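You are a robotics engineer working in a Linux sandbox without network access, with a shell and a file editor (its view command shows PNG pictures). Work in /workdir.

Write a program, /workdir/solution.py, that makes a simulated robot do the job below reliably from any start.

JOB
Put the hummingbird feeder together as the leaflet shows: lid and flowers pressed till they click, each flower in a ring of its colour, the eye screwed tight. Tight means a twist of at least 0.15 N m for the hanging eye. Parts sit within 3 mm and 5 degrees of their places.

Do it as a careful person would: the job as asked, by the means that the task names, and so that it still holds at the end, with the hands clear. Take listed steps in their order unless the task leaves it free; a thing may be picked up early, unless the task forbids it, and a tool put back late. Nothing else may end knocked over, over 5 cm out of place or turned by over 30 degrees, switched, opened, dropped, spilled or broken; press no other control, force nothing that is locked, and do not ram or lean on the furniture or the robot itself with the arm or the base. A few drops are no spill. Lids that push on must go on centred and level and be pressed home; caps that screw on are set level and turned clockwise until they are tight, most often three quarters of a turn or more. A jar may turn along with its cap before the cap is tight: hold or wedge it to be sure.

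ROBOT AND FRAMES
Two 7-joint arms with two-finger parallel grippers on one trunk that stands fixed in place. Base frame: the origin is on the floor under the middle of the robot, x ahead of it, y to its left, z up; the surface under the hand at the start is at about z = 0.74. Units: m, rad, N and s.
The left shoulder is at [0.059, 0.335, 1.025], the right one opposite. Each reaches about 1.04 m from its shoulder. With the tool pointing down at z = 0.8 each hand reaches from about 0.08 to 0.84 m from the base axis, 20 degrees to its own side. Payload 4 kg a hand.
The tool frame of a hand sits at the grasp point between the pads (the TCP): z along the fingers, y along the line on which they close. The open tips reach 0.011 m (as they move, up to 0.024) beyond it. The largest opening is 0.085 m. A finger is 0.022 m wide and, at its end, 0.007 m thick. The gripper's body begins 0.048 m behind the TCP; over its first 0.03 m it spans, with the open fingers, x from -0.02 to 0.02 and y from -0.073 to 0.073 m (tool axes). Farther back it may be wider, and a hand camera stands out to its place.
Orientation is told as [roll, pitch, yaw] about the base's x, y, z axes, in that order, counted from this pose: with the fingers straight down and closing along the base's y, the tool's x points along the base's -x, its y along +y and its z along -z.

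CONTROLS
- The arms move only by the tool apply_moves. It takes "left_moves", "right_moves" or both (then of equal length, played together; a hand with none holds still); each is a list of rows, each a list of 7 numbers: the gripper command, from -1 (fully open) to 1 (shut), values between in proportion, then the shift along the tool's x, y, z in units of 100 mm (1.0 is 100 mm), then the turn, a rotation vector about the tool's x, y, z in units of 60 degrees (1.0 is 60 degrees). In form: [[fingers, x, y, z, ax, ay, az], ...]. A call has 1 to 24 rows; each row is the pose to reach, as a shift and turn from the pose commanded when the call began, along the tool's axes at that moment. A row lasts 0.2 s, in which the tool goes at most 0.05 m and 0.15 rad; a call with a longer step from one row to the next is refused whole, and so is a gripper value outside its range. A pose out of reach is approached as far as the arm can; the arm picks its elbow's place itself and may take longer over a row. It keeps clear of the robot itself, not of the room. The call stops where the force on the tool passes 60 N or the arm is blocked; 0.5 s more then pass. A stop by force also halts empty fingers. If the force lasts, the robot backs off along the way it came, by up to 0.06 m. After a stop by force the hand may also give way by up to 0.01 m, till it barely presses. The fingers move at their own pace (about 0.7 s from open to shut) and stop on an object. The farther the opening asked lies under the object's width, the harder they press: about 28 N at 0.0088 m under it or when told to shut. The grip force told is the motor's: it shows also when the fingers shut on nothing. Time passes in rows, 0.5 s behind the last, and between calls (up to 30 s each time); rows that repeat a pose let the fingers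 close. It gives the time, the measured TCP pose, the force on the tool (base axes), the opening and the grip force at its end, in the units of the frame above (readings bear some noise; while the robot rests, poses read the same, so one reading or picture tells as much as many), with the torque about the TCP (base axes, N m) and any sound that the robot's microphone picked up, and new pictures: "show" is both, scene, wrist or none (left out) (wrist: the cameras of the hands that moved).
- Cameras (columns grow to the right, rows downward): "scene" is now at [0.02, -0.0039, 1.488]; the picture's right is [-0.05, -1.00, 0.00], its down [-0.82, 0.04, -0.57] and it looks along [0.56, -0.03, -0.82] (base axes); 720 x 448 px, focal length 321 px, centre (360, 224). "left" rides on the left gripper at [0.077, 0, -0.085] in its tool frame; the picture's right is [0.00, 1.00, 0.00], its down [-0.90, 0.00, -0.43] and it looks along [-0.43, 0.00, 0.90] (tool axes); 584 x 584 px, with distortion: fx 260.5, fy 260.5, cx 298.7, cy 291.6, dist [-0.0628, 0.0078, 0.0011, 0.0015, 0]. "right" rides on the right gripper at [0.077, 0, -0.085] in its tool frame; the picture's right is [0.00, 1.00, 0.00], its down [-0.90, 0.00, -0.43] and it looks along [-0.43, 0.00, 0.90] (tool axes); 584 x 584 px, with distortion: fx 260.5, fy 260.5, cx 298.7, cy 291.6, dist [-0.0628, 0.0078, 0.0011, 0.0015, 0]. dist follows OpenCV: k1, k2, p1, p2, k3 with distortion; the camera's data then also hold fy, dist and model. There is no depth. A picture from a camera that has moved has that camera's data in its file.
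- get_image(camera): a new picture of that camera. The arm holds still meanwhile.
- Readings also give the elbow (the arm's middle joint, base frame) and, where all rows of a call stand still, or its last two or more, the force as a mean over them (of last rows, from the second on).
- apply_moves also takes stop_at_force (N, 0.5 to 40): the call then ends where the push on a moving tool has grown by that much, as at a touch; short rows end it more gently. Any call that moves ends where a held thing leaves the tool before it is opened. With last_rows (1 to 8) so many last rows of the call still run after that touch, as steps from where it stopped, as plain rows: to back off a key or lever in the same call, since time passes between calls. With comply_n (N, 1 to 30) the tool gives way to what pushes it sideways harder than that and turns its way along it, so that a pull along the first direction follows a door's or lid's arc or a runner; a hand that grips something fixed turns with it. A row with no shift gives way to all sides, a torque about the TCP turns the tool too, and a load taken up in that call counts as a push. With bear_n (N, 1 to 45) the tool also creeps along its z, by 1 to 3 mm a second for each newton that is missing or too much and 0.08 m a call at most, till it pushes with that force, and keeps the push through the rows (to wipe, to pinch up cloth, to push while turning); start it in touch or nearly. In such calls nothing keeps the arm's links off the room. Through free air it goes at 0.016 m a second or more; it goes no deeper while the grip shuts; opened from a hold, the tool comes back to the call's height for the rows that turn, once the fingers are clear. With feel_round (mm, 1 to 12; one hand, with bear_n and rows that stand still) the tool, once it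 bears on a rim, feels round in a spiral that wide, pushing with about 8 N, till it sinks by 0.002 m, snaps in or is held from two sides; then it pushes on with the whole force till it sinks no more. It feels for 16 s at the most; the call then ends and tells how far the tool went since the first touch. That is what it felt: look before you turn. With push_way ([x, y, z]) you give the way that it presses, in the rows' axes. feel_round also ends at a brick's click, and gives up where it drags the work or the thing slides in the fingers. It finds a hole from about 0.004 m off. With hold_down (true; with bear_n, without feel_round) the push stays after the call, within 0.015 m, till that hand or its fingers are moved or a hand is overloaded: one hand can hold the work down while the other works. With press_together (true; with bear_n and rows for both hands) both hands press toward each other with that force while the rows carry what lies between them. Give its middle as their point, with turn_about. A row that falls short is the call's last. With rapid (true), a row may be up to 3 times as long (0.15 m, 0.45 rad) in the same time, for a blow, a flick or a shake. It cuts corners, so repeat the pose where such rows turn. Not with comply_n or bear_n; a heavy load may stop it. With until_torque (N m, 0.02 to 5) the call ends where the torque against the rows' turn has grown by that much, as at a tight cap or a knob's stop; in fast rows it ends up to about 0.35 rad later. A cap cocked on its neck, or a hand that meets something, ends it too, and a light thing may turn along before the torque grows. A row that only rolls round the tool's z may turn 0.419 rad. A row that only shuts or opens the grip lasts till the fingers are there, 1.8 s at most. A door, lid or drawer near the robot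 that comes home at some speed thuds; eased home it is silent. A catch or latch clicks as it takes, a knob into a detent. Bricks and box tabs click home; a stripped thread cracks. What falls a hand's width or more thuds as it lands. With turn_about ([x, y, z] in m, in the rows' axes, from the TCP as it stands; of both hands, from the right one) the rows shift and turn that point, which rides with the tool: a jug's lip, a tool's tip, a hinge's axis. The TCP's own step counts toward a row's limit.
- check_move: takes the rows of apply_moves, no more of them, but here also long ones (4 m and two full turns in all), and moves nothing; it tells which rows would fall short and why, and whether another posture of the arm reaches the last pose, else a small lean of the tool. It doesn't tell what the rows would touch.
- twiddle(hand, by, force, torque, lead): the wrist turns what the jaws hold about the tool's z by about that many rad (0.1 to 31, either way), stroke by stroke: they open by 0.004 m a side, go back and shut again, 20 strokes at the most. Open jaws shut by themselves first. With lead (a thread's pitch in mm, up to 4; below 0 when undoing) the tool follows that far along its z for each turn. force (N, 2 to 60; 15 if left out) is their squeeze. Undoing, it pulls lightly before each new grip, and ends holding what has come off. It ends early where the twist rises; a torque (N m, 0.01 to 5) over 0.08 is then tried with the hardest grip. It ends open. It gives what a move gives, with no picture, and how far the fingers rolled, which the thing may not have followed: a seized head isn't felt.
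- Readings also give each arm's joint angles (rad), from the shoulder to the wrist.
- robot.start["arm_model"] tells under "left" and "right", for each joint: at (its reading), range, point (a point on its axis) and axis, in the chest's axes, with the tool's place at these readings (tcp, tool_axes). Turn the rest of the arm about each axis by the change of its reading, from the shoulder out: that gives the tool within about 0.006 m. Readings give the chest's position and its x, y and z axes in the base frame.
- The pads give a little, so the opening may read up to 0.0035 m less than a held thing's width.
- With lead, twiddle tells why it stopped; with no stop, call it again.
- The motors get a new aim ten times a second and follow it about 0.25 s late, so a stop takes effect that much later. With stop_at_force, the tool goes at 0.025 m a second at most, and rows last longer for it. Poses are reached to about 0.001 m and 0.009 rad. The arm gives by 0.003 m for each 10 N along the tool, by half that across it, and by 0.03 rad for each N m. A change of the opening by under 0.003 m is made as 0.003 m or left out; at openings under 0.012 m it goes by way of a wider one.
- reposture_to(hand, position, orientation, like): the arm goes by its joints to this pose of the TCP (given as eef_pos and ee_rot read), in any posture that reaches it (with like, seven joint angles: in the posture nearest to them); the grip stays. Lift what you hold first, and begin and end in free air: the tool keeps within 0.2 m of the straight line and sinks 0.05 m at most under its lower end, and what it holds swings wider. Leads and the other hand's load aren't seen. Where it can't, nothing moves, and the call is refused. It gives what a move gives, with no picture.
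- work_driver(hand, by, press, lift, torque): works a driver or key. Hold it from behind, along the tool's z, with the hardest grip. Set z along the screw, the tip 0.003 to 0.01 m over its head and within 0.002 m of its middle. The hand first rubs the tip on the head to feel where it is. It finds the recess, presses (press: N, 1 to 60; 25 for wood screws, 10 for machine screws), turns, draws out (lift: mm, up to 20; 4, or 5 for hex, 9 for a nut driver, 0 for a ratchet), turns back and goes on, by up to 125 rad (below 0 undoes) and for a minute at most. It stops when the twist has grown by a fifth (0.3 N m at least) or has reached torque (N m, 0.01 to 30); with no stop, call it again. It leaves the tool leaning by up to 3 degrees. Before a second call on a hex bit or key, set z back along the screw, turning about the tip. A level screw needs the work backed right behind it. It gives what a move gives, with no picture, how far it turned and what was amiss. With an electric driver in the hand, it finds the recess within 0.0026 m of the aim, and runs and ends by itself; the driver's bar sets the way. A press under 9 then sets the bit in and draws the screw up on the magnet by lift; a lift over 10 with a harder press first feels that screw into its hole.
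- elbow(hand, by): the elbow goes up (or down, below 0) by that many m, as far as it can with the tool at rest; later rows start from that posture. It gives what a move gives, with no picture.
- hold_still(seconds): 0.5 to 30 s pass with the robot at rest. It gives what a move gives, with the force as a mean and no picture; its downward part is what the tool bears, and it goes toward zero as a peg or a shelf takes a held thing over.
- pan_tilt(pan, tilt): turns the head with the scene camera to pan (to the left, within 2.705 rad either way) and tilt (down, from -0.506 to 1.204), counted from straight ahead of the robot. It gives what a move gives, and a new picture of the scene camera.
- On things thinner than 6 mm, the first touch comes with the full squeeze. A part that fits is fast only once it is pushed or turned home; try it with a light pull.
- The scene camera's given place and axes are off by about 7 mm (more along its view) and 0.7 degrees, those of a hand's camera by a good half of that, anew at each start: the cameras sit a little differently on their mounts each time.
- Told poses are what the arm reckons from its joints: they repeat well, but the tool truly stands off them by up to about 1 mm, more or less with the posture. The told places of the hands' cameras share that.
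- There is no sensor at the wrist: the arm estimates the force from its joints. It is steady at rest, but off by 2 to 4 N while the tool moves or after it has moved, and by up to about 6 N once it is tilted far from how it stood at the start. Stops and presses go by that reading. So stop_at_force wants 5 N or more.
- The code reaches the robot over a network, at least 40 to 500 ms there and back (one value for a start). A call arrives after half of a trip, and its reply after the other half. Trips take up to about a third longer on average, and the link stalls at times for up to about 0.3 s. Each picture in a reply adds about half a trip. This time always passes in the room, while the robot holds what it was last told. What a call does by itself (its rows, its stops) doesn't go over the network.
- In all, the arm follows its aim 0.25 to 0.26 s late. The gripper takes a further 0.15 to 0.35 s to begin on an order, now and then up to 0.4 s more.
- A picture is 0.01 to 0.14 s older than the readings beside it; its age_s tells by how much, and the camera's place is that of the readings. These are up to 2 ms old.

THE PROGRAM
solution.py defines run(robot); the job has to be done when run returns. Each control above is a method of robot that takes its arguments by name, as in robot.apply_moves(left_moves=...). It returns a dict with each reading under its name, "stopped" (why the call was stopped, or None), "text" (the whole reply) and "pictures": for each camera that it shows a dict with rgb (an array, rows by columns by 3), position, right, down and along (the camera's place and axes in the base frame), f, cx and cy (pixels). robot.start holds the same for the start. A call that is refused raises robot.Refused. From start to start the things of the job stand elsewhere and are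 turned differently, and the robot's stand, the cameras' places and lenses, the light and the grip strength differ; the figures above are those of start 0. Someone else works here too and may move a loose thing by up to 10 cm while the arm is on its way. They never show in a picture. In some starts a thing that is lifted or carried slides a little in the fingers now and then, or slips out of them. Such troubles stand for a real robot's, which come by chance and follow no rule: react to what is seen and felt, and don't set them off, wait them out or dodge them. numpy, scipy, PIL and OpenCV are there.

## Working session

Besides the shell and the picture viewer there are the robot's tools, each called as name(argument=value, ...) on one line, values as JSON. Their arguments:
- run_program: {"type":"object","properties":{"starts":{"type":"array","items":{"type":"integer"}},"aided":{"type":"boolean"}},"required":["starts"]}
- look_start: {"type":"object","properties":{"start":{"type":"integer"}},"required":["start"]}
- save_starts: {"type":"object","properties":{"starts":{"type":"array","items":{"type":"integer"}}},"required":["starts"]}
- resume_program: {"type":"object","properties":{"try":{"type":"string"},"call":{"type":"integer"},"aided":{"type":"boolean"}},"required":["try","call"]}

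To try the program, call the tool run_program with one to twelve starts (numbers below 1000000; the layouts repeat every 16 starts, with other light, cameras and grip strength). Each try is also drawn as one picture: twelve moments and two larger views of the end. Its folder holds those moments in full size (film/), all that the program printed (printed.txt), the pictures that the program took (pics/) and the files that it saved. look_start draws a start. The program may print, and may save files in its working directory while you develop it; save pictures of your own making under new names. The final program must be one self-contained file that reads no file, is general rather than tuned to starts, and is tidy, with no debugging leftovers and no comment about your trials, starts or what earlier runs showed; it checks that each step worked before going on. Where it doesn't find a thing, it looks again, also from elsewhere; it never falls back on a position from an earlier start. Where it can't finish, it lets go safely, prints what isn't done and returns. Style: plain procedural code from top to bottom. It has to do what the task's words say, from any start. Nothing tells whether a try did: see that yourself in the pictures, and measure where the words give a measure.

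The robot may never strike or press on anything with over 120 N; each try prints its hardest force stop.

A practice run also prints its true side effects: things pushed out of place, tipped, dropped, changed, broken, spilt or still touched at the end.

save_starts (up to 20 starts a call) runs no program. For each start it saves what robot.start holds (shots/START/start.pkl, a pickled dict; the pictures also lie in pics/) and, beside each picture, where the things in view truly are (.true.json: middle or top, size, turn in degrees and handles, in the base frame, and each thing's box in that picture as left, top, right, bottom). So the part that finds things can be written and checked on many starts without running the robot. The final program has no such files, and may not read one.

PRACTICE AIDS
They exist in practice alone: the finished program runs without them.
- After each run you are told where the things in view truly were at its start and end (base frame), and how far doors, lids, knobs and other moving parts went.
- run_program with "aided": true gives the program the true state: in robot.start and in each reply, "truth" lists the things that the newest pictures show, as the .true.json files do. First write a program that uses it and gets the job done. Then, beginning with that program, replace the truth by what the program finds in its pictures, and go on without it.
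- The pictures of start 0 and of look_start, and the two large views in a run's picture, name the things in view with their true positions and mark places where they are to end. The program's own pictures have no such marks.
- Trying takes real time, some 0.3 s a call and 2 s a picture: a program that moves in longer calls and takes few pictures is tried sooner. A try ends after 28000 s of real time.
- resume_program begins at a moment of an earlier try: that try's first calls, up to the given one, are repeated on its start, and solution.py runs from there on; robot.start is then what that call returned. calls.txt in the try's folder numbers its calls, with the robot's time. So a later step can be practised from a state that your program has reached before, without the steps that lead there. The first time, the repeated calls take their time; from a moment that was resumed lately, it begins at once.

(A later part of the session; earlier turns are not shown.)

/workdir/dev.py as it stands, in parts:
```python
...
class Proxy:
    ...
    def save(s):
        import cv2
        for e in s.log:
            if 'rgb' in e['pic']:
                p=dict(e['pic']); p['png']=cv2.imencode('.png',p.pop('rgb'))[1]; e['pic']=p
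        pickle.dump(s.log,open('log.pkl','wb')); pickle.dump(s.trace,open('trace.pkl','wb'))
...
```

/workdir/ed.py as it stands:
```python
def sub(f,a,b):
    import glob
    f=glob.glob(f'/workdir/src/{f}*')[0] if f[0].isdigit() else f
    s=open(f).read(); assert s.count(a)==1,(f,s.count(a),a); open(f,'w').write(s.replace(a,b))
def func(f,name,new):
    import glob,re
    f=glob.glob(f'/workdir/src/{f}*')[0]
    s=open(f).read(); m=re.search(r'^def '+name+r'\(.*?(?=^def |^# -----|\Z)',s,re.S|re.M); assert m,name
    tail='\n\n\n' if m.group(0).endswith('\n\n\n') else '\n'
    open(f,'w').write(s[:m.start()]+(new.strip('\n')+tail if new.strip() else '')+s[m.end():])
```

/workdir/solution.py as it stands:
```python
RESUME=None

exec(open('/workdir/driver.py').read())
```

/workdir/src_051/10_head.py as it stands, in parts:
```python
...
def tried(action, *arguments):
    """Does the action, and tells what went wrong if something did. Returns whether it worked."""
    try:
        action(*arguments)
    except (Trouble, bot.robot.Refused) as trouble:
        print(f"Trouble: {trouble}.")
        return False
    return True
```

```bash
cd /workdir && cat src/*.py > /tmp/final.py && python3 -m py_compile /tmp/final.py && grep -n -i "start\b\|starts\|trial\|debug\|earlier run\|TODO\|open(\|pickle\|truth\|imwrite\|print(" /tmp/final.py; echo; grep -n "#" /tmp/final.py | grep -v -- "-----" | cut -c1-170
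```

```text
95:        print(f"Trouble: {trouble}.")
1017:    """Whether a small thing that seems to be there is in truth a piece of the feeder or of a large part.
1784:    start, twists, felt = pose_of(hand), [], False
1786:        left = np.pi / 2 - wrapped(bearing_of((inv(start) @ pose_of(hand))[:3, 0]) - np.pi / 2)
1812:    start, idle = pose_of(hand), [0.0]
1823:        go(hand, shifted(start, -min(stroke, 12) * THREAD_PITCH / 2 * UP), tolerance=0.0006)
1958:            print(f"The {kind} is in place.")
1965:    print("Not done: " + ", ".join(to_do()) + "." if to_do() else "The feeder is complete.")
1969:    vars(bot).update(robot=robot, reply=robot.start, sounds="", held=dict.fromkeys(HANDS),

24:# How far a measurement may move a pose: along x, y and z, and about them.
27:# The robot.
31:LOWEST_ELBOW = 1.2  # well above anything that stands beside the table
33:GAPE, RELEASE = 0.018, 0.011  # how much wider than a part the fingers open to take it, and to let it go
35:FULL_LEAN = 0.68  # at this lean the hand's camera looks straight down on what the fingers hold
36:CARRY_Z = 0.92  # a held part is clear of the rod and of everything on the table
37:TRAVEL_Z = 1.0  # so is a hand that swings by its joints
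38:LOOKING_Z = 1.04  # the camera's height for a close look, with the hand clear of everything
40:# The feeder.
42:NEAREST, FARTHEST = 0.2, 0.78  # large parts lie between the table's edge and the leaflets
46:ROOM = 0.045  # how far the feeder is moved away from a part that it hems in
49:PULL = 0.0035  # the arm gives by this much under a light pull
50:TIGHT = 0.35  # the twist that ends the screwing: well over the 0.15 N m asked, since it is only estimated
51:# Round edges that can be measured from above: their height on the part, and the radii between which they lie.
53:# The large parts as seen from above: their tone, the heights at which it may be, and the radii between which it lies.
58:# For each part: its tone and a round edge on top; the width that the fingers take, the height of their lowest
59:# corner and the ways they may face; the height of its seat over the table and how far above that it meets the rod
60:# or its hole; the force that clicks it home; and the tilts at which it can rest. A part that rests at a tilt with
61:# a grip given, as (height on its axis, width), is picked up there and passed to the other hand.
78:BORE = 10  # square mm of dark in a yellow disc that mark it as a thumb nut
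176:# Each part as a list of convex pieces.
349:            let_go(hand)  # the fingers may have shut on the rod instead
375:        # Rows count from the commanded pose, which isn't told: it is tracked, and drawn toward the measured one.
```

```bash
cd /workdir && cat > /tmp/e.py <<'EOF'
from ed import *
sub('10','''    """Does the action, and tells what went wrong if something did. Returns whether it worked."""''',
'''    """Does the action, and tells what went wrong if something did, be it a move or a calculation on a poor picture.
    Returns whether it worked."""''')
sub('10',"except (Trouble, bot.robot.Refused) as trouble:","except (Trouble, bot.robot.Refused, ValueError) as trouble:")
sub('50',"seems to be there is in truth a piece","seems to be there is really a piece")
EOF
python3 /tmp/e.py; python3 lint.py; rm -rf src_054; cp -r src src_054; cat src/*.py > solution.py; python3 -c "import ast;ast.parse(open('solution.py').read());print('ok')"; wc solution.py
```

```text
unused run
undefined {'floor'}
lines 1976 long [] blank runs 0
ok
 1976 12236 95424 solution.py
```

run_program(starts=[268,269,270,271,272,273,274,275,276,277,278,279])

```text
start 268: the program ran to its end; ended at 1534 s after 799 calls; force stops 0; side effects: none; picture: runs/054_start268/film.png
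truly, at the start (base frame, m): feeder dish middle [0.53, 0.009, 0.8], turned 153.0 degrees; perch ring middle [0.44, -0.233, 0.746], turned -169.0 degrees; spacer tube middle [0.642, -0.228, 0.757], turned -126.0 degrees; ant moat middle [0.74, -0.328, 0.752], turned 0.0 degrees; red feeder lid middle [0.536, 0.263, 0.752], turned -147.0 degrees; yellow feeder flower middle [0.769, -0.08, 0.752], turned -89.0 degrees; white feeder flower middle [0.546, 0.421, 0.752], turned -9.0 degrees; yellow feeder flower middle [0.757, 0.368, 0.752], turned -161.0 degrees; white feeder flower middle [0.684, -0.002, 0.752], turned 169.0 degrees; yellow feeder flower middle [0.716, -0.064, 0.752], turned 99.0 degrees; white feeder flower middle [0.782, 0.003, 0.752], turned -120.0 degrees; hanging eye middle [0.657, -0.32, 0.749], turned 107.0 degrees; flower rack middle [0.71, 0.22, 0.748], turned -90.0 degrees
truly, at the end (base frame, m): feeder dish middle [0.538, 0.009, 0.8], turned 154.0 degrees; perch ring middle [0.539, 0.01, 0.782], turned -88.0 degrees; ant moat middle [0.538, 0.01, 0.837], turned 16.0 degrees; red feeder lid middle [0.538, 0.009, 0.778], turned 32.0 degrees; yellow feeder flower middle [0.58, 0.036, 0.777], turned 101.0 degrees; white feeder flower middle [0.582, -0.014, 0.777], turned -35.0 degrees; yellow feeder flower middle [0.54, -0.041, 0.777], turned -83.0 degrees; white feeder flower middle [0.496, -0.017, 0.777], turned 169.0 degrees; yellow feeder flower middle [0.494, 0.033, 0.777], turned 101.0 degrees; white feeder flower middle [0.536, 0.059, 0.777], turned 151.0 degrees; hanging eye middle [0.538, 0.009, 0.872], turned 125.0 degrees; lamp crown middle [0.5, -0.475, 0.776], turned -90.0 degrees
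Trouble: the lid slipped out of the left hand.
The lid is in place.
The yellow flower is in place.
Trouble: the right hand didn't get the yellow flower.
The yellow flower is in place.
The yellow flower is in place.
The white flower is in place.
The white flower is in place.
The white flower is in place.
The perch is in place.
The spacer is in place.
The moat is in place.
The eye is in place.
The feeder is complete.

start 269: the program ran to its end; ended at 1425 s after 666 calls; force stops 0; side effects: none; picture: runs/054_start269/film.png
truly, at the start (base frame, m): feeder dish middle [0.451, -0.045, 0.8], turned -91.0 degrees; perch ring middle [0.444, -0.284, 0.746], turned 75.0 degrees; spacer tube middle [0.663, 0.064, 0.757], turned 21.0 degrees; ant moat middle [0.669, -0.059, 0.752], turned 28.0 degrees; red feeder lid middle [0.539, 0.276, 0.752], turned -5.0 degrees; yellow feeder flower middle [0.736, 0.3, 0.752], turned -164.0 degrees; white feeder flower middle [0.757, 0.056, 0.752], turned 85.0 degrees; yellow feeder flower middle [0.601, 0.122, 0.752], turned 151.0 degrees; white feeder flower middle [0.572, -0.06, 0.752], turned -33.0 degrees; yellow feeder flower middle [0.608, 0.027, 0.752], turned -33.0 degrees; white feeder flower middle [0.787, 0.147, 0.752], turned 17.0 degrees; hanging eye middle [0.702, -0.284, 0.749], turned -90.0 degrees; thumb nut middle [0.6, -0.5, 0.747], turned -90.0 degrees; lamp crown middle [0.5, -0.525, 0.776], turned -90.0 degrees
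truly, at the end (base frame, m): feeder dish middle [0.457, -0.044, 0.8], turned -92.0 degrees; perch ring middle [0.457, -0.043, 0.782], turned 74.0 degrees; ant moat middle [0.457, -0.044, 0.837], turned 12.0 degrees; red feeder lid middle [0.457, -0.044, 0.778], turned -46.0 degrees; yellow feeder flower middle [0.492, -0.08, 0.777], turned 150.0 degrees; white feeder flower middle [0.443, -0.092, 0.777], turned 174.0 degrees; yellow feeder flower middle [0.471, 0.004, 0.777], turned 134.0 degrees; white feeder flower middle [0.422, -0.008, 0.777], turned -48.0 degrees; yellow feeder flower middle [0.408, -0.056, 0.777], turned 31.0 degrees; white feeder flower middle [0.505, -0.032, 0.777], turned -134.0 degrees; hanging eye middle [0.457, -0.044, 0.872], turned -73.0 degrees; lamp crown middle [0.5, -0.525, 0.776], turned -90.0 degrees
The lid is in place.
The yellow flower is in place.
The yellow flower is in place.
The yellow flower is in place.
The white flower is in place.
The white flower is in place.
The white flower is in place.
The perch is in place.
The spacer is in place.
The moat is in place.
The eye is in place.
The feeder is complete.

start 270: the program ran to its end; ended at 1748 s after 821 calls; force stops 0; side effects: none; picture: runs/054_start270/film.png
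truly, at the start (base frame, m): feeder dish middle [0.5, -0.058, 0.8], turned 172.0 degrees; perch ring middle [0.413, -0.276, 0.746], turned 92.0 degrees; spacer tube middle [0.796, -0.014, 0.757], turned -31.0 degrees; ant moat middle [0.62, -0.24, 0.752], turned -38.0 degrees; red feeder lid middle [0.466, 0.252, 0.752], turned -92.0 degrees; yellow feeder flower middle [0.65, 0.376, 0.752], turned 89.0 degrees; white feeder flower middle [0.708, 0.301, 0.752], turned -33.0 degrees; yellow feeder flower middle [0.58, 0.332, 0.752], turned -179.0 degrees; white feeder flower middle [0.587, 0.057, 0.752], turned 56.0 degrees; yellow feeder flower middle [0.692, -0.057, 0.752], turned 178.0 degrees; white feeder flower middle [0.69, 0.036, 0.752], turned -67.0 degrees; hanging eye middle [0.636, -0.06, 0.749], turned -178.0 degrees; flower rack middle [0.71, 0.17, 0.748], turned -90.0 degrees
truly, at the end (base frame, m): feeder dish middle [0.465, -0.07, 0.8], turned 171.0 degrees; perch ring middle [0.466, -0.07, 0.782], turned 164.0 degrees; spacer tube middle [0.465, -0.069, 0.807], turned -62.0 degrees; ant moat middle [0.464, -0.069, 0.837], turned -40.0 degrees; red feeder lid middle [0.465, -0.07, 0.778], turned 163.0 degrees; yellow feeder flower middle [0.476, -0.119, 0.777], turned 13.0 degrees; white feeder flower middle [0.513, -0.084, 0.777], turned -49.0 degrees; yellow feeder flower middle [0.501, -0.036, 0.777], turned 15.0 degrees; white feeder flower middle [0.453, -0.021, 0.777], turned 40.0 degrees; yellow feeder flower middle [0.417, -0.055, 0.777], turned 146.0 degrees; white feeder flower middle [0.428, -0.104, 0.777], turned -23.0 degrees; hanging eye middle [0.465, -0.07, 0.873], turned 131.0 degrees; lamp crown middle [0.5, -0.525, 0.776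], turned -90.0 degrees
Trouble: the lid slipped out of the left hand.
The lid is in place.
The yellow flower is in place.
The yellow flower is in place.
The yellow flower is in place.
The white flower is in place.
The white flower is in place.
The white flower is in place.
The perch is in place.
The spacer is in place.
The moat is in place.
Trouble: the right hand didn't get the eye.
Trouble: the eye lay too near the feeder.
The eye is in place.
The feeder is complete.

start 271: the program ran to its end; ended at 1579 s after 716 calls; force stops 0; side effects: none; picture: runs/054_start271/film.png
truly, at the start (base frame, m): feeder dish middle [0.431, 0.113, 0.8], turned -175.0 degrees; perch ring middle [0.513, -0.174, 0.746], turned 138.0 degrees; spacer tube middle [0.674, 0.087, 0.757], turned -165.0 degrees; ant moat middle [0.733, -0.069, 0.752], turned 84.0 degrees; red feeder lid middle [0.51, 0.353, 0.752], turned -171.0 degrees; yellow feeder flower middle [0.625, 0.21, 0.752], turned 136.0 degrees; white feeder flower middle [0.748, 0.079, 0.752], turned 63.0 degrees; yellow feeder flower middle [0.574, 0.089, 0.752], turned 61.0 degrees; white feeder flower middle [0.728, 0.131, 0.752], turned 72.0 degrees; yellow feeder flower middle [0.595, 0.023, 0.752], turned -1.0 degrees; white feeder flower middle [0.801, -0.037, 0.752], turned -81.0 degrees; hanging eye middle [0.699, -0.146, 0.749], turned -71.0 degrees; lamp crown middle [0.5, -0.425, 0.776], turned -90.0 degrees; thumb nut middle [0.6, -0.4, 0.747], turned -90.0 degrees; flower rack middle [0.71, 0.27, 0.748], turned -90.0 degrees; thumb nut middle [0.6, -0.47, 0.747], turned -90.0 degrees
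truly, at the end (base frame, m): feeder dish middle [0.431, 0.115, 0.8], turned -176.0 degrees; perch ring middle [0.431, 0.114, 0.782], turned 0.0 degrees; ant moat middle [0.432, 0.115, 0.837], turned 53.0 degrees; red feeder lid middle [0.431, 0.115, 0.778], turned 0.0 degrees; yellow feeder flower middle [0.407, 0.159, 0.777], turned 77.0 degrees; white feeder flower middle [0.456, 0.072, 0.777], turned 166.0 degrees; yellow feeder flower middle [0.406, 0.072, 0.777], turned 92.0 degrees; white feeder flower middle [0.457, 0.158, 0.777], turned -48.0 degrees; yellow feeder flower middle [0.481, 0.115, 0.777], turned 178.0 degrees; white feeder flower middle [0.381, 0.116, 0.777], turned -81.0 degrees; hanging eye middle [0.431, 0.115, 0.873], turned 127.0 degrees; lamp crown middle [0.5, -0.425, 0.776], turned -90.0 degrees; lamp tank middle [0.55, -0.62, 0.831], turned -90.0 degrees
Trouble: the left hand didn't get the lid.
The lid is in place.
The yellow flower is in place.
The yellow flower is in place.
The yellow flower is in place.
The white flower is in place.
The white flower is in place.
The white flower is in place.
The perch is in place.
The spacer is in place.
The moat is in place.
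The eye is in place.
The feeder is complete.

start 272: the program ran to its end; ended at 1212 s after 660 calls; force stops 0; side effects: none; picture: runs/054_start272/film.png
truly, at the start (base frame, m): feeder dish middle [0.507, 0.003, 0.8], turned -112.0 degrees; perch ring middle [0.556, -0.292, 0.746], turned -13.0 degrees; spacer tube middle [0.72, 0.039, 0.757], turned -150.0 degrees; ant moat middle [0.758, -0.244, 0.752], turned 132.0 degrees; red feeder lid middle [0.423, 0.205, 0.752], turned -12.0 degrees; yellow feeder flower middle [0.707, -0.045, 0.752], turned -5.0 degrees; white feeder flower middle [0.62, 0.186, 0.752], turned -42.0 degrees; yellow feeder flower middle [0.652, -0.054, 0.752], turned 109.0 degrees; white feeder flower middle [0.57, 0.258, 0.752], turned 76.0 degrees; yellow feeder flower middle [0.659, 0.313, 0.752], turned 57.0 degrees; white feeder flower middle [0.742, -0.16, 0.752], turned -108.0 degrees; hanging eye middle [0.501, -0.127, 0.749], turned -176.0 degrees; flower rack middle [0.71, 0.17, 0.748], turned -90.0 degrees
truly, at the end (base frame, m): feeder dish middle [0.514, 0.003, 0.8], turned -114.0 degrees; perch ring middle [0.515, 0.004, 0.782], turned -123.0 degrees; ant moat middle [0.515, 0.003, 0.837], turned 131.0 degrees; red feeder lid middle [0.514, 0.003, 0.778], turned 118.0 degrees; yellow feeder flower middle [0.491, 0.047, 0.777], turned -67.0 degrees; white feeder flower middle [0.465, 0.005, 0.777], turned -44.0 degrees; yellow feeder flower middle [0.488, -0.039, 0.777], turned -178.0 degrees; white feeder flower middle [0.541, 0.045, 0.777], turned -76.0 degrees; yellow feeder flower middle [0.564, 0.001, 0.777], turned 55.0 degrees; white feeder flower middle [0.538, -0.041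, 0.777], turned 11.0 degrees; hanging eye middle [0.514, 0.003, 0.873], turned 127.0 degrees; lamp crown middle [0.5, -0.525, 0.776], turned -90.0 degrees
The lid is in place.
The yellow flower is in place.
The yellow flower is in place.
The yellow flower is in place.
The white flower is in place.
The white flower is in place.
The white flower is in place.
The perch is in place.
The spacer is in place.
The moat is in place.
The eye is in place.
The feeder is complete.

start 273: the program ran to its end; ended at 1364 s after 658 calls; force stops 0; side effects: none; picture: runs/054_start273/film.png
truly, at the start (base frame, m): feeder dish middle [0.469, -0.045, 0.8], turned 148.0 degrees; perch ring middle [0.463, -0.292, 0.746], turned -156.0 degrees; spacer tube middle [0.705, -0.129, 0.757], turned -175.0 degrees; ant moat middle [0.683, -0.255, 0.752], turned 84.0 degrees; red feeder lid middle [0.466, 0.231, 0.752], turned 65.0 degrees; yellow feeder flower middle [0.636, -0.021, 0.752], turned -10.0 degrees; white feeder flower middle [0.677, 0.347, 0.752], turned -173.0 degrees; yellow feeder flower middle [0.653, -0.183, 0.752], turned -21.0 degrees; white feeder flower middle [0.616, 0.266, 0.752], turned -153.0 degrees; yellow feeder flower middle [0.563, 0.096, 0.752], turned -36.0 degrees; white feeder flower middle [0.684, 0.024, 0.752], turned 155.0 degrees; hanging eye middle [0.68, -0.079, 0.749], turned 69.0 degrees; flower rack middle [0.71, 0.17, 0.748], turned -90.0 degrees; lamp crown middle [0.5, -0.525, 0.776], turned -90.0 degrees; thumb nut middle [0.6, -0.5, 0.747], turned -90.0 degrees; thumb nut middle [0.6, -0.57, 0.747], turned -90.0 degrees
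truly, at the end (base frame, m): feeder dish middle [0.472, -0.042, 0.8], turned 146.0 degrees; perch ring middle [0.473, -0.043, 0.782], turned 59.0 degrees; spacer tube middle [0.472, -0.042, 0.807], turned -162.0 degrees; ant moat middle [0.472, -0.042, 0.837], turned 76.0 degrees; red feeder lid middle [0.472, -0.042, 0.778], turned 178.0 degrees; yellow feeder flower middle [0.495, -0.086, 0.777], turned 110.0 degrees; white feeder flower middle [0.445, -0.085, 0.777], turned -145.0 degrees; yellow feeder flower middle [0.498, 0.0, 0.777], turned -96.0 degrees; white feeder flower middle [0.522, -0.044, 0.777], turned -153.0 degrees; yellow feeder flower middle [0.422, -0.041, 0.777], turned -53.0 degrees; white feeder flower middle [0.448, 0.002, 0.777], turned 96.0 degrees; hanging eye middle [0.472, -0.042, 0.872], turned -47.0 degrees; lamp crown middle [0.5, -0.525, 0.776], turned -90.0 degrees
The lid is in place.
The yellow flower is in place.
The yellow flower is in place.
The yellow flower is in place.
The white flower is in place.
The white flower is in place.
The white flower is in place.
The perch is in place.
The spacer is in place.
The moat is in place.
The eye is in place.
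The feeder is complete.

start 274: the program ran to its end; ended at 1352 s after 659 calls; force stops 0; side effects: none; picture: runs/054_start274/film.png
truly, at the start (base frame, m): feeder dish middle [0.488, -0.02, 0.8], turned -107.0 degrees; perch ring middle [0.367, -0.265, 0.746], turned 99.0 degrees; spacer tube middle [0.642, -0.112, 0.757], turned -8.0 degrees; ant moat middle [0.641, -0.214, 0.752], turned -129.0 degrees; red feeder lid middle [0.546, 0.243, 0.752], turned -26.0 degrees; yellow feeder flower middle [0.684, 0.299, 0.752], turned 151.0 degrees; white feeder flower middle [0.588, 0.103, 0.752], turned -91.0 degrees; yellow feeder flower middle [0.733, 0.063, 0.752], turned -79.0 degrees; white feeder flower middle [0.702, 0.383, 0.752], turned 63.0 degrees; yellow feeder flower middle [0.61, 0.0, 0.752], turned 71.0 degrees; white feeder flower middle [0.67, 0.056, 0.752], turned 147.0 degrees; hanging eye middle [0.76, -0.274, 0.749], turned 128.0 degrees; lamp crown middle [0.5, -0.525, 0.776], turned -90.0 degrees; flower rack middle [0.71, 0.17, 0.748], turned -90.0 degrees; thumb nut middle [0.6, -0.5, 0.747], turned -90.0 degrees
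truly, at the end (base frame, m): feeder dish middle [0.495, -0.023, 0.8], turned -110.0 degrees; perch ring middle [0.496, -0.024, 0.782], turned 73.0 degrees; ant moat middle [0.495, -0.024, 0.837], turned -118.0 degrees; red feeder lid middle [0.495, -0.023, 0.778], turned 73.0 degrees; yellow feeder flower middle [0.529, -0.06, 0.777], turned 105.0 degrees; white feeder flower middle [0.461, 0.014, 0.777], turned -137.0 degrees; yellow feeder flower middle [0.51, 0.025, 0.777], turned 159.0 degrees; white feeder flower middle [0.544, -0.012, 0.777], turned -104.0 degrees; yellow feeder flower middle [0.446, -0.034, 0.777], turned 83.0 degrees; white feeder flower middle [0.48, -0.071, 0.777], turned -125.0 degrees; hanging eye middle [0.495, -0.023, 0.873], turned 130.0 degrees; lamp crown middle [0.5, -0.525, 0.776], turned -90.0 degrees
The lid is in place.
The yellow flower is in place.
The yellow flower is in place.
The yellow flower is in place.
The white flower is in place.
The white flower is in place.
The white flower is in place.
The perch is in place.
The spacer is in place.
The moat is in place.
The eye is in place.
The feeder is complete.

start 275: the program ran to its end; ended at 1436 s after 646 calls; force stops 0; side effects: none; picture: runs/054_start275/film.png
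truly, at the start (base frame, m): feeder dish middle [0.508, 0.119, 0.8], turned -80.0 degrees; perch ring middle [0.463, -0.171, 0.746], turned 65.0 degrees; spacer tube middle [0.68, 0.153, 0.757], turned 29.0 degrees; ant moat middle [0.671, -0.199, 0.752], turned 154.0 degrees; red feeder lid middle [0.408, 0.312, 0.752], turned -16.0 degrees; yellow feeder flower middle [0.682, 0.008, 0.752], turned -43.0 degrees; white feeder flower middle [0.796, 0.271, 0.752], turned -105.0 degrees; yellow feeder flower middle [0.627, 0.281, 0.752], turned -79.0 degrees; white feeder flower middle [0.707, 0.105, 0.752], turned -168.0 degrees; yellow feeder flower middle [0.627, 0.137, 0.752], turned 81.0 degrees; white feeder flower middle [0.636, 0.088, 0.752], turned -150.0 degrees; hanging eye middle [0.73, -0.283, 0.749], turned 154.0 degrees; lamp crown middle [0.5, -0.425, 0.776], turned -90.0 degrees
truly, at the end (base frame, m): perch ring middle [0.51, 0.12, 0.782], turned -164.0 degrees; ant moat middle [0.51, 0.12, 0.837], turned 170.0 degrees; red feeder lid middle [0.51, 0.12, 0.778], turned -44.0 degrees; yellow feeder flower middle [0.545, 0.085, 0.777], turned 92.0 degrees; white feeder flower middle [0.558, 0.134, 0.777], turned 106.0 degrees; yellow feeder flower middle [0.522, 0.169, 0.777], turned 147.0 degrees; white feeder flower middle [0.474, 0.155, 0.777], turned 118.0 degrees; yellow feeder flower middle [0.462, 0.107, 0.777], turned 141.0 degrees; white feeder flower middle [0.497, 0.072, 0.777], turned -89.0 degrees; hanging eye middle [0.51, 0.12, 0.873], turned 139.0 degrees; lamp crown middle [0.5, -0.425, 0.776], turned -90.0 degrees; lamp tank middle [0.55, -0.62, 0.831], turned -90.0 degrees
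The lid is in place.
The yellow flower is in place.
The yellow flower is in place.
The yellow flower is in place.
The white flower is in place.
The white flower is in place.
The white flower is in place.
The perch is in place.
The spacer is in place.
The moat is in place.
The eye is in place.
The feeder is complete.

start 276: the program ran to its end; ended at 1477 s after 760 calls; force stops 0; side effects: none; picture: runs/054_start276/film.png
truly, at the start (base frame, m): feeder dish middle [0.5, -0.03, 0.8], turned 115.0 degrees; perch ring middle [0.56, -0.287, 0.746], turned 174.0 degrees; spacer tube middle [0.773, -0.4, 0.757], turned -82.0 degrees; ant moat middle [0.763, -0.17, 0.752], turned 51.0 degrees; red feeder lid middle [0.408, 0.244, 0.752], turned -110.0 degrees; yellow feeder flower middle [0.798, 0.193, 0.752], turned 21.0 degrees; white feeder flower middle [0.635, 0.057, 0.752], turned -21.0 degrees; yellow feeder flower middle [0.718, -0.027, 0.752], turned -91.0 degrees; white feeder flower middle [0.778, -0.076, 0.752], turned -56.0 degrees; yellow feeder flower middle [0.699, 0.353, 0.752], turned -40.0 degrees; white feeder flower middle [0.599, 0.253, 0.752], turned -163.0 degrees; hanging eye middle [0.683, -0.096, 0.749], turned 91.0 degrees; flower rack middle [0.71, 0.17, 0.748], turned -90.0 degrees; lamp crown middle [0.5, -0.525, 0.776], turned -90.0 degrees; thumb nut middle [0.6, -0.5, 0.747], turned -90.0 degrees
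truly, at the end (base frame, m): feeder dish middle [0.508, -0.033, 0.8], turned 112.0 degrees; perch ring middle [0.508, -0.033, 0.782], turned -107.0 degrees; ant moat middle [0.508, -0.033, 0.837], turned 48.0 degrees; red feeder lid middle [0.508, -0.033, 0.778], turned 12.0 degrees; yellow feeder flower middle [0.556, -0.022, 0.777], turned -149.0 degrees; white feeder flower middle [0.523, 0.014, 0.777], turned 105.0 degrees; yellow feeder flower middle [0.474, 0.004, 0.777], turned -109.0 degrees; white feeder flower middle [0.541, -0.07, 0.777], turned 81.0 degrees; yellow feeder flower middle [0.492, -0.081, 0.777], turned -137.0 degrees; white feeder flower middle [0.459, -0.044, 0.777], turned 166.0 degrees; hanging eye middle [0.508, -0.033, 0.872], turned -49.0 degrees; lamp crown middle [0.5, -0.525, 0.776], turned -90.0 degrees
The lid is in place.
The yellow flower is in place.
The yellow flower is in place.
The yellow flower is in place.
Trouble: the left hand didn't get the white flower.
The white flower is in place.
The white flower is in place.
The white flower is in place.
The perch is in place.
The spacer is in place.
The moat is in place.
The eye is in place.
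The feeder is complete.

start 277: the program ran to its end; ended at 1247 s after 651 calls; force stops 0; side effects: none; picture: runs/054_start277/film.png
truly, at the start (base frame, m): feeder dish middle [0.455, 0.044, 0.8], turned 113.0 degrees; perch ring middle [0.559, -0.199, 0.746], turned 69.0 degrees; spacer tube middle [0.577, -0.017, 0.757], turned -80.0 degrees; ant moat middle [0.774, -0.243, 0.752], turned 5.0 degrees; red feeder lid middle [0.531, 0.253, 0.752], turned -170.0 degrees; yellow feeder flower middle [0.669, 0.071, 0.752], turned 84.0 degrees; white feeder flower middle [0.758, 0.143, 0.752], turned -109.0 degrees; yellow feeder flower middle [0.796, 0.368, 0.752], turned -124.0 degrees; white feeder flower middle [0.614, 0.095, 0.752], turned 76.0 degrees; yellow feeder flower middle [0.681, 0.233, 0.757], turned -92.0 degrees; white feeder flower middle [0.76, -0.066, 0.752], turned 25.0 degrees; hanging eye middle [0.645, -0.021, 0.749], turned 122.0 degrees; lamp crown middle [0.5, -0.425, 0.776], turned -90.0 degrees; thumb nut middle [0.6, -0.4, 0.747], turned -90.0 degrees; flower rack middle [0.708, 0.282, 0.748], turned -92.0 degrees; thumb nut middle [0.6, -0.47, 0.747], turned -90.0 degrees
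truly, at the end (base frame, m): feeder dish middle [0.459, 0.042, 0.8], turned 113.0 degrees; perch ring middle [0.459, 0.043, 0.782], turned -180.0 degrees; ant moat middle [0.459, 0.042, 0.837], turned 5.0 degrees; red feeder lid middle [0.459, 0.042, 0.778], turned -60.0 degrees; yellow feeder flower middle [0.484, 0.085, 0.777], turned -36.0 degrees; white feeder flower middle [0.434, 0.085, 0.777], turned -170.0 degrees; yellow feeder flower middle [0.484, -0.002, 0.777], turned -19.0 degrees; white feeder flower middle [0.434, -0.001, 0.777], turned 121.0 degrees; yellow feeder flower middle [0.409, 0.042, 0.777], turned -77.0 degrees; white feeder flower middle [0.509, 0.042, 0.777], turned -156.0 degrees; hanging eye middle [0.459, 0.042, 0.873], turned 71.0 degrees; lamp crown middle [0.5, -0.425, 0.776], turned -90.0 degrees; lamp tank middle [0.55, -0.62, 0.831], turned -90.0 degrees
The lid is in place.
The yellow flower is in place.
The yellow flower is in place.
The yellow flower is in place.
The white flower is in place.
The white flower is in place.
The white flower is in place.
The perch is in place.
The spacer is in place.
The moat is in place.
The eye is in place.
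The feeder is complete.

start 278: the program ran to its end; ended at 1309 s after 638 calls; force stops 0; side effects: none; picture: runs/054_start278/film.png
truly, at the start (base frame, m): feeder dish middle [0.466, 0.143, 0.8], turned -137.0 degrees; perch ring middle [0.513, -0.079, 0.746], turned -92.0 degrees; spacer tube middle [0.732, 0.066, 0.757], turned 161.0 degrees; ant moat middle [0.751, -0.203, 0.752], turned -64.0 degrees; red feeder lid middle [0.509, 0.418, 0.752], turned -138.0 degrees; yellow feeder flower middle [0.604, 0.56, 0.752], turned -179.0 degrees; white feeder flower middle [0.685, 0.202, 0.752], turned 156.0 degrees; yellow feeder flower middle [0.772, 0.184, 0.752], turned -93.0 degrees; white feeder flower middle [0.787, 0.139, 0.752], turned -82.0 degrees; yellow feeder flower middle [0.757, 0.01, 0.752], turned 141.0 degrees; white feeder flower middle [0.724, 0.147, 0.752], turned -132.0 degrees; hanging eye middle [0.625, 0.131, 0.749], turned -45.0 degrees; lamp crown middle [0.5, -0.325, 0.776], turned -90.0 degrees; thumb nut middle [0.6, -0.3, 0.747], turned -90.0 degrees; thumb nut middle [0.6, -0.37, 0.747], turned -90.0 degrees; sooty cracked globe middle [0.71, -0.36, 0.795], turned -90.0 degrees
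truly, at the end (base frame, m): perch ring middle [0.463, 0.143, 0.782], turned -32.0 degrees; ant moat middle [0.463, 0.142, 0.837], turned -37.0 degrees; red feeder lid middle [0.463, 0.142, 0.778], turned -32.0 degrees; yellow feeder flower middle [0.505, 0.115, 0.777], turned 149.0 degrees; white feeder flower middle [0.461, 0.092, 0.777], turned -131.0 degrees; yellow feeder flower middle [0.465, 0.192, 0.777], turned -139.0 degrees; white feeder flower middle [0.421, 0.169, 0.777], turned -85.0 degrees; yellow feeder flower middle [0.419, 0.119, 0.777], turned -161.0 degrees; white feeder flower middle [0.507, 0.165, 0.777], turned 91.0 degrees; hanging eye middle [0.463, 0.142, 0.873], turned 65.0 degrees; lamp tank middle [0.55, -0.52, 0.831], turned -90.0 degrees; lamp crown middle [0.5, -0.325, 0.776], turned -90.0 degrees; clear globe middle [0.505, -0.69, 0.795], turned -90.0 degrees
The lid is in place.
The yellow flower is in place.
The yellow flower is in place.
The yellow flower is in place.
The white flower is in place.
The white flower is in place.
The white flower is in place.
The perch is in place.
The spacer is in place.
The moat is in place.
The eye is in place.
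The feeder is complete.

start 279: the program ran to its end; ended at 1288 s after 672 calls; force stops 0; side effects: none; picture: runs/054_start279/film.png
truly, at the start (base frame, m): feeder dish middle [0.555, -0.04, 0.8], turned -90.0 degrees; perch ring middle [0.382, -0.26, 0.746], turned 113.0 degrees; spacer tube middle [0.755, -0.145, 0.757], turned 150.0 degrees; ant moat middle [0.695, 0.037, 0.752], turned -13.0 degrees; red feeder lid middle [0.376, 0.124, 0.752], turned 2.0 degrees; yellow feeder flower middle [0.781, 0.058, 0.752], turned -83.0 degrees; white feeder flower middle [0.677, -0.056, 0.752], turned 116.0 degrees; yellow feeder flower middle [0.52, 0.115, 0.752], turned -107.0 degrees; white feeder flower middle [0.593, 0.095, 0.752], turned 87.0 degrees; yellow feeder flower middle [0.696, 0.277, 0.752], turned 16.0 degrees; white feeder flower middle [0.704, -0.122, 0.752], turned -179.0 degrees; hanging eye middle [0.731, -0.251, 0.749], turned -167.0 degrees; flower rack middle [0.71, 0.17, 0.748], turned -90.0 degrees; thumb nut middle [0.6, -0.5, 0.747], turned -90.0 degrees; leaflet middle [0.914, -0.121, 0.873], turned -89.0 degrees; lamp crown middle [0.5, -0.525, 0.776], turned -90.0 degrees
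truly, at the end (base frame, m): feeder dish middle [0.562, -0.044, 0.8], turned -92.0 degrees; perch ring middle [0.562, -0.044, 0.782], turned 149.0 degrees; ant moat middle [0.562, -0.045, 0.837], turned -26.0 degrees; red feeder lid middle [0.562, -0.044, 0.778], turned 149.0 degrees; yellow feeder flower middle [0.561, -0.094, 0.777], turned -8.0 degrees; white feeder flower middle [0.518, -0.068, 0.777], turned 130.0 degrees; yellow feeder flower middle [0.519, -0.018, 0.777], turned -121.0 degrees; white feeder flower middle [0.563, 0.006, 0.777], turned -49.0 degrees; yellow feeder flower middle [0.606, -0.02, 0.777], turned -124.0 degrees; white feeder flower middle [0.605, -0.07, 0.777], turned -45.0 degrees; hanging eye middle [0.562, -0.044, 0.873], turned 142.0 degrees; lamp crown middle [0.5, -0.525, 0.776], turned -90.0 degrees
The lid is in place.
The yellow flower is in place.
The yellow flower is in place.
The yellow flower is in place.
The white flower is in place.
The white flower is in place.
The white flower is in place.
The perch is in place.
The spacer is in place.
The moat is in place.
The eye is in place.
The feeder is complete.
```

```bash
cd /workdir; ls runs/054_start270 runs/054_start270/film | head -40; tail -n 75 runs/054_start270/calls.txt | cut -c1-200 | head -30; cmp solution.py <(cat src_054/*.py) && echo same
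```

```text
runs/054_start270:
calls.txt
film
film.png
pics
printed.txt
solution.py

runs/054_start270/film:
00_0s.png
01_52s.png
02_116s.png
03_172s.png
04_281s.png
05_396s.png
06_614s.png
07_845s.png
08_1053s.png
09_1238s.png
10_1532s.png
11_1748s.png
746 1587.5 s apply_moves
747 1591.2 s apply_moves
748 1592.3 s apply_moves
749 1594.3 s apply_moves
750 1598.3 s apply_moves
751 1600.9 s apply_moves
752 1604.7 s apply_moves
753 1605.8 s apply_moves
754 1607.0 s apply_moves
755 1608.9 s apply_moves
756 1612.9 s apply_moves
757 1614.7 s apply_moves
758 1618.4 s apply_moves
759 1619.6 s apply_moves
760 1620.8 s apply_moves
761 1621.9 s apply_moves
762 1623.9 s apply_moves
763 1627.8 s apply_moves
764 1630.0 s apply_moves
765 1633.8 s apply_moves
766 1635.0 s apply_moves
767 1636.1 s apply_moves
768 1637.3 s apply_moves
769 1639.1 s apply_moves
770 1643.4 s apply_moves
771 1645.8 s apply_moves
772 1649.6 s apply_moves
773 1650.8 s apply_moves
774 1652.7 s apply_moves
775 1656.7 s apply_moves
same
```

View /workdir/runs/054_start270/film.png

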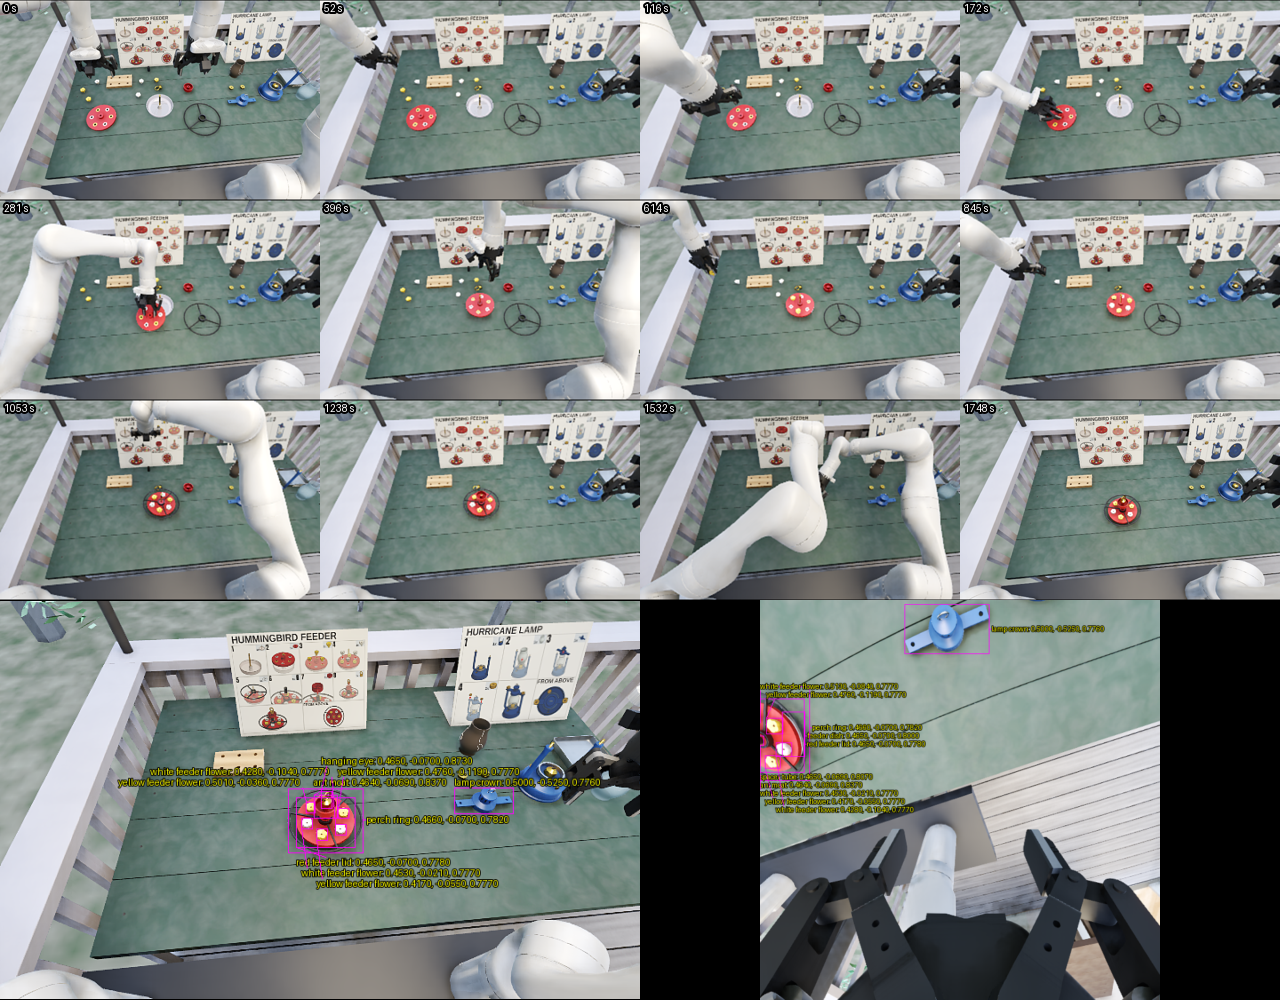

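```bash
cd /workdir && python3 - <<'EOF'
import glob
from PIL import Image, ImageDraw
import numpy as np
tiles=[]
for d in sorted(glob.glob('runs/054_start*')):
    p=sorted(glob.glob(d+'/pics/*.png')+glob.glob(d+'/pics/*.jpg'))[-2]
    im=Image.open(p).convert('RGB'); a=np.asarray(im).astype(int)
    m=(a[...,0]-a[...,1]>70)&(a[...,0]-a[...,2]>60); ys,xs=np.nonzero(m); cx,cy=int(np.median(xs)),int(np.median(ys))
    t=im.crop((cx-115,cy-130,cx+115,cy+100)).resize((300,300),Image.LANCZOS); ImageDraw.Draw(t).text((4,4),d[-3:],fill='yellow'); tiles.append(t)
M=Image.new('RGB',(1200,900))
for i,t in enumerate(tiles): M.paste(t,(300*(i%4),300*(i//4)))
M.save('ends_054.png')
EOF
```

```text
(no output)
```

View /workdir/ends_054.png

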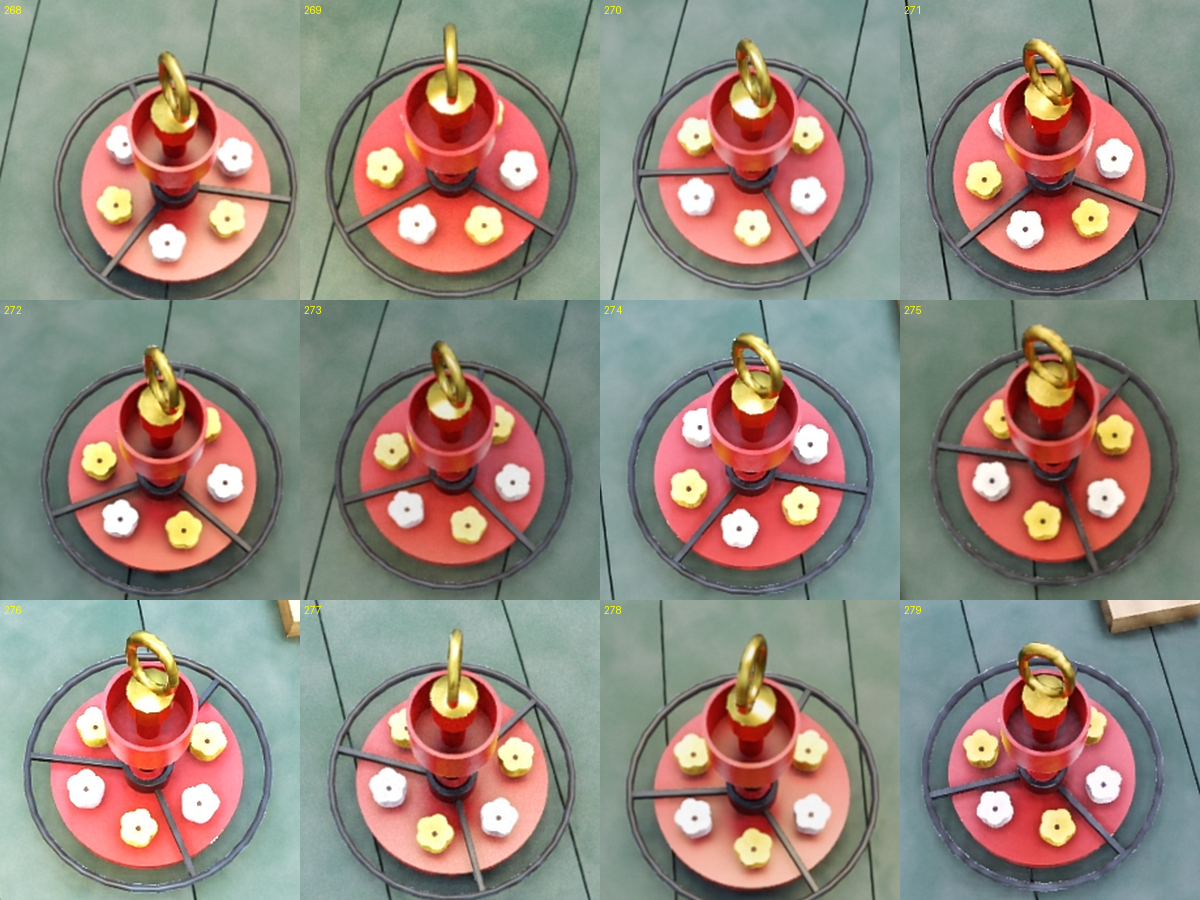

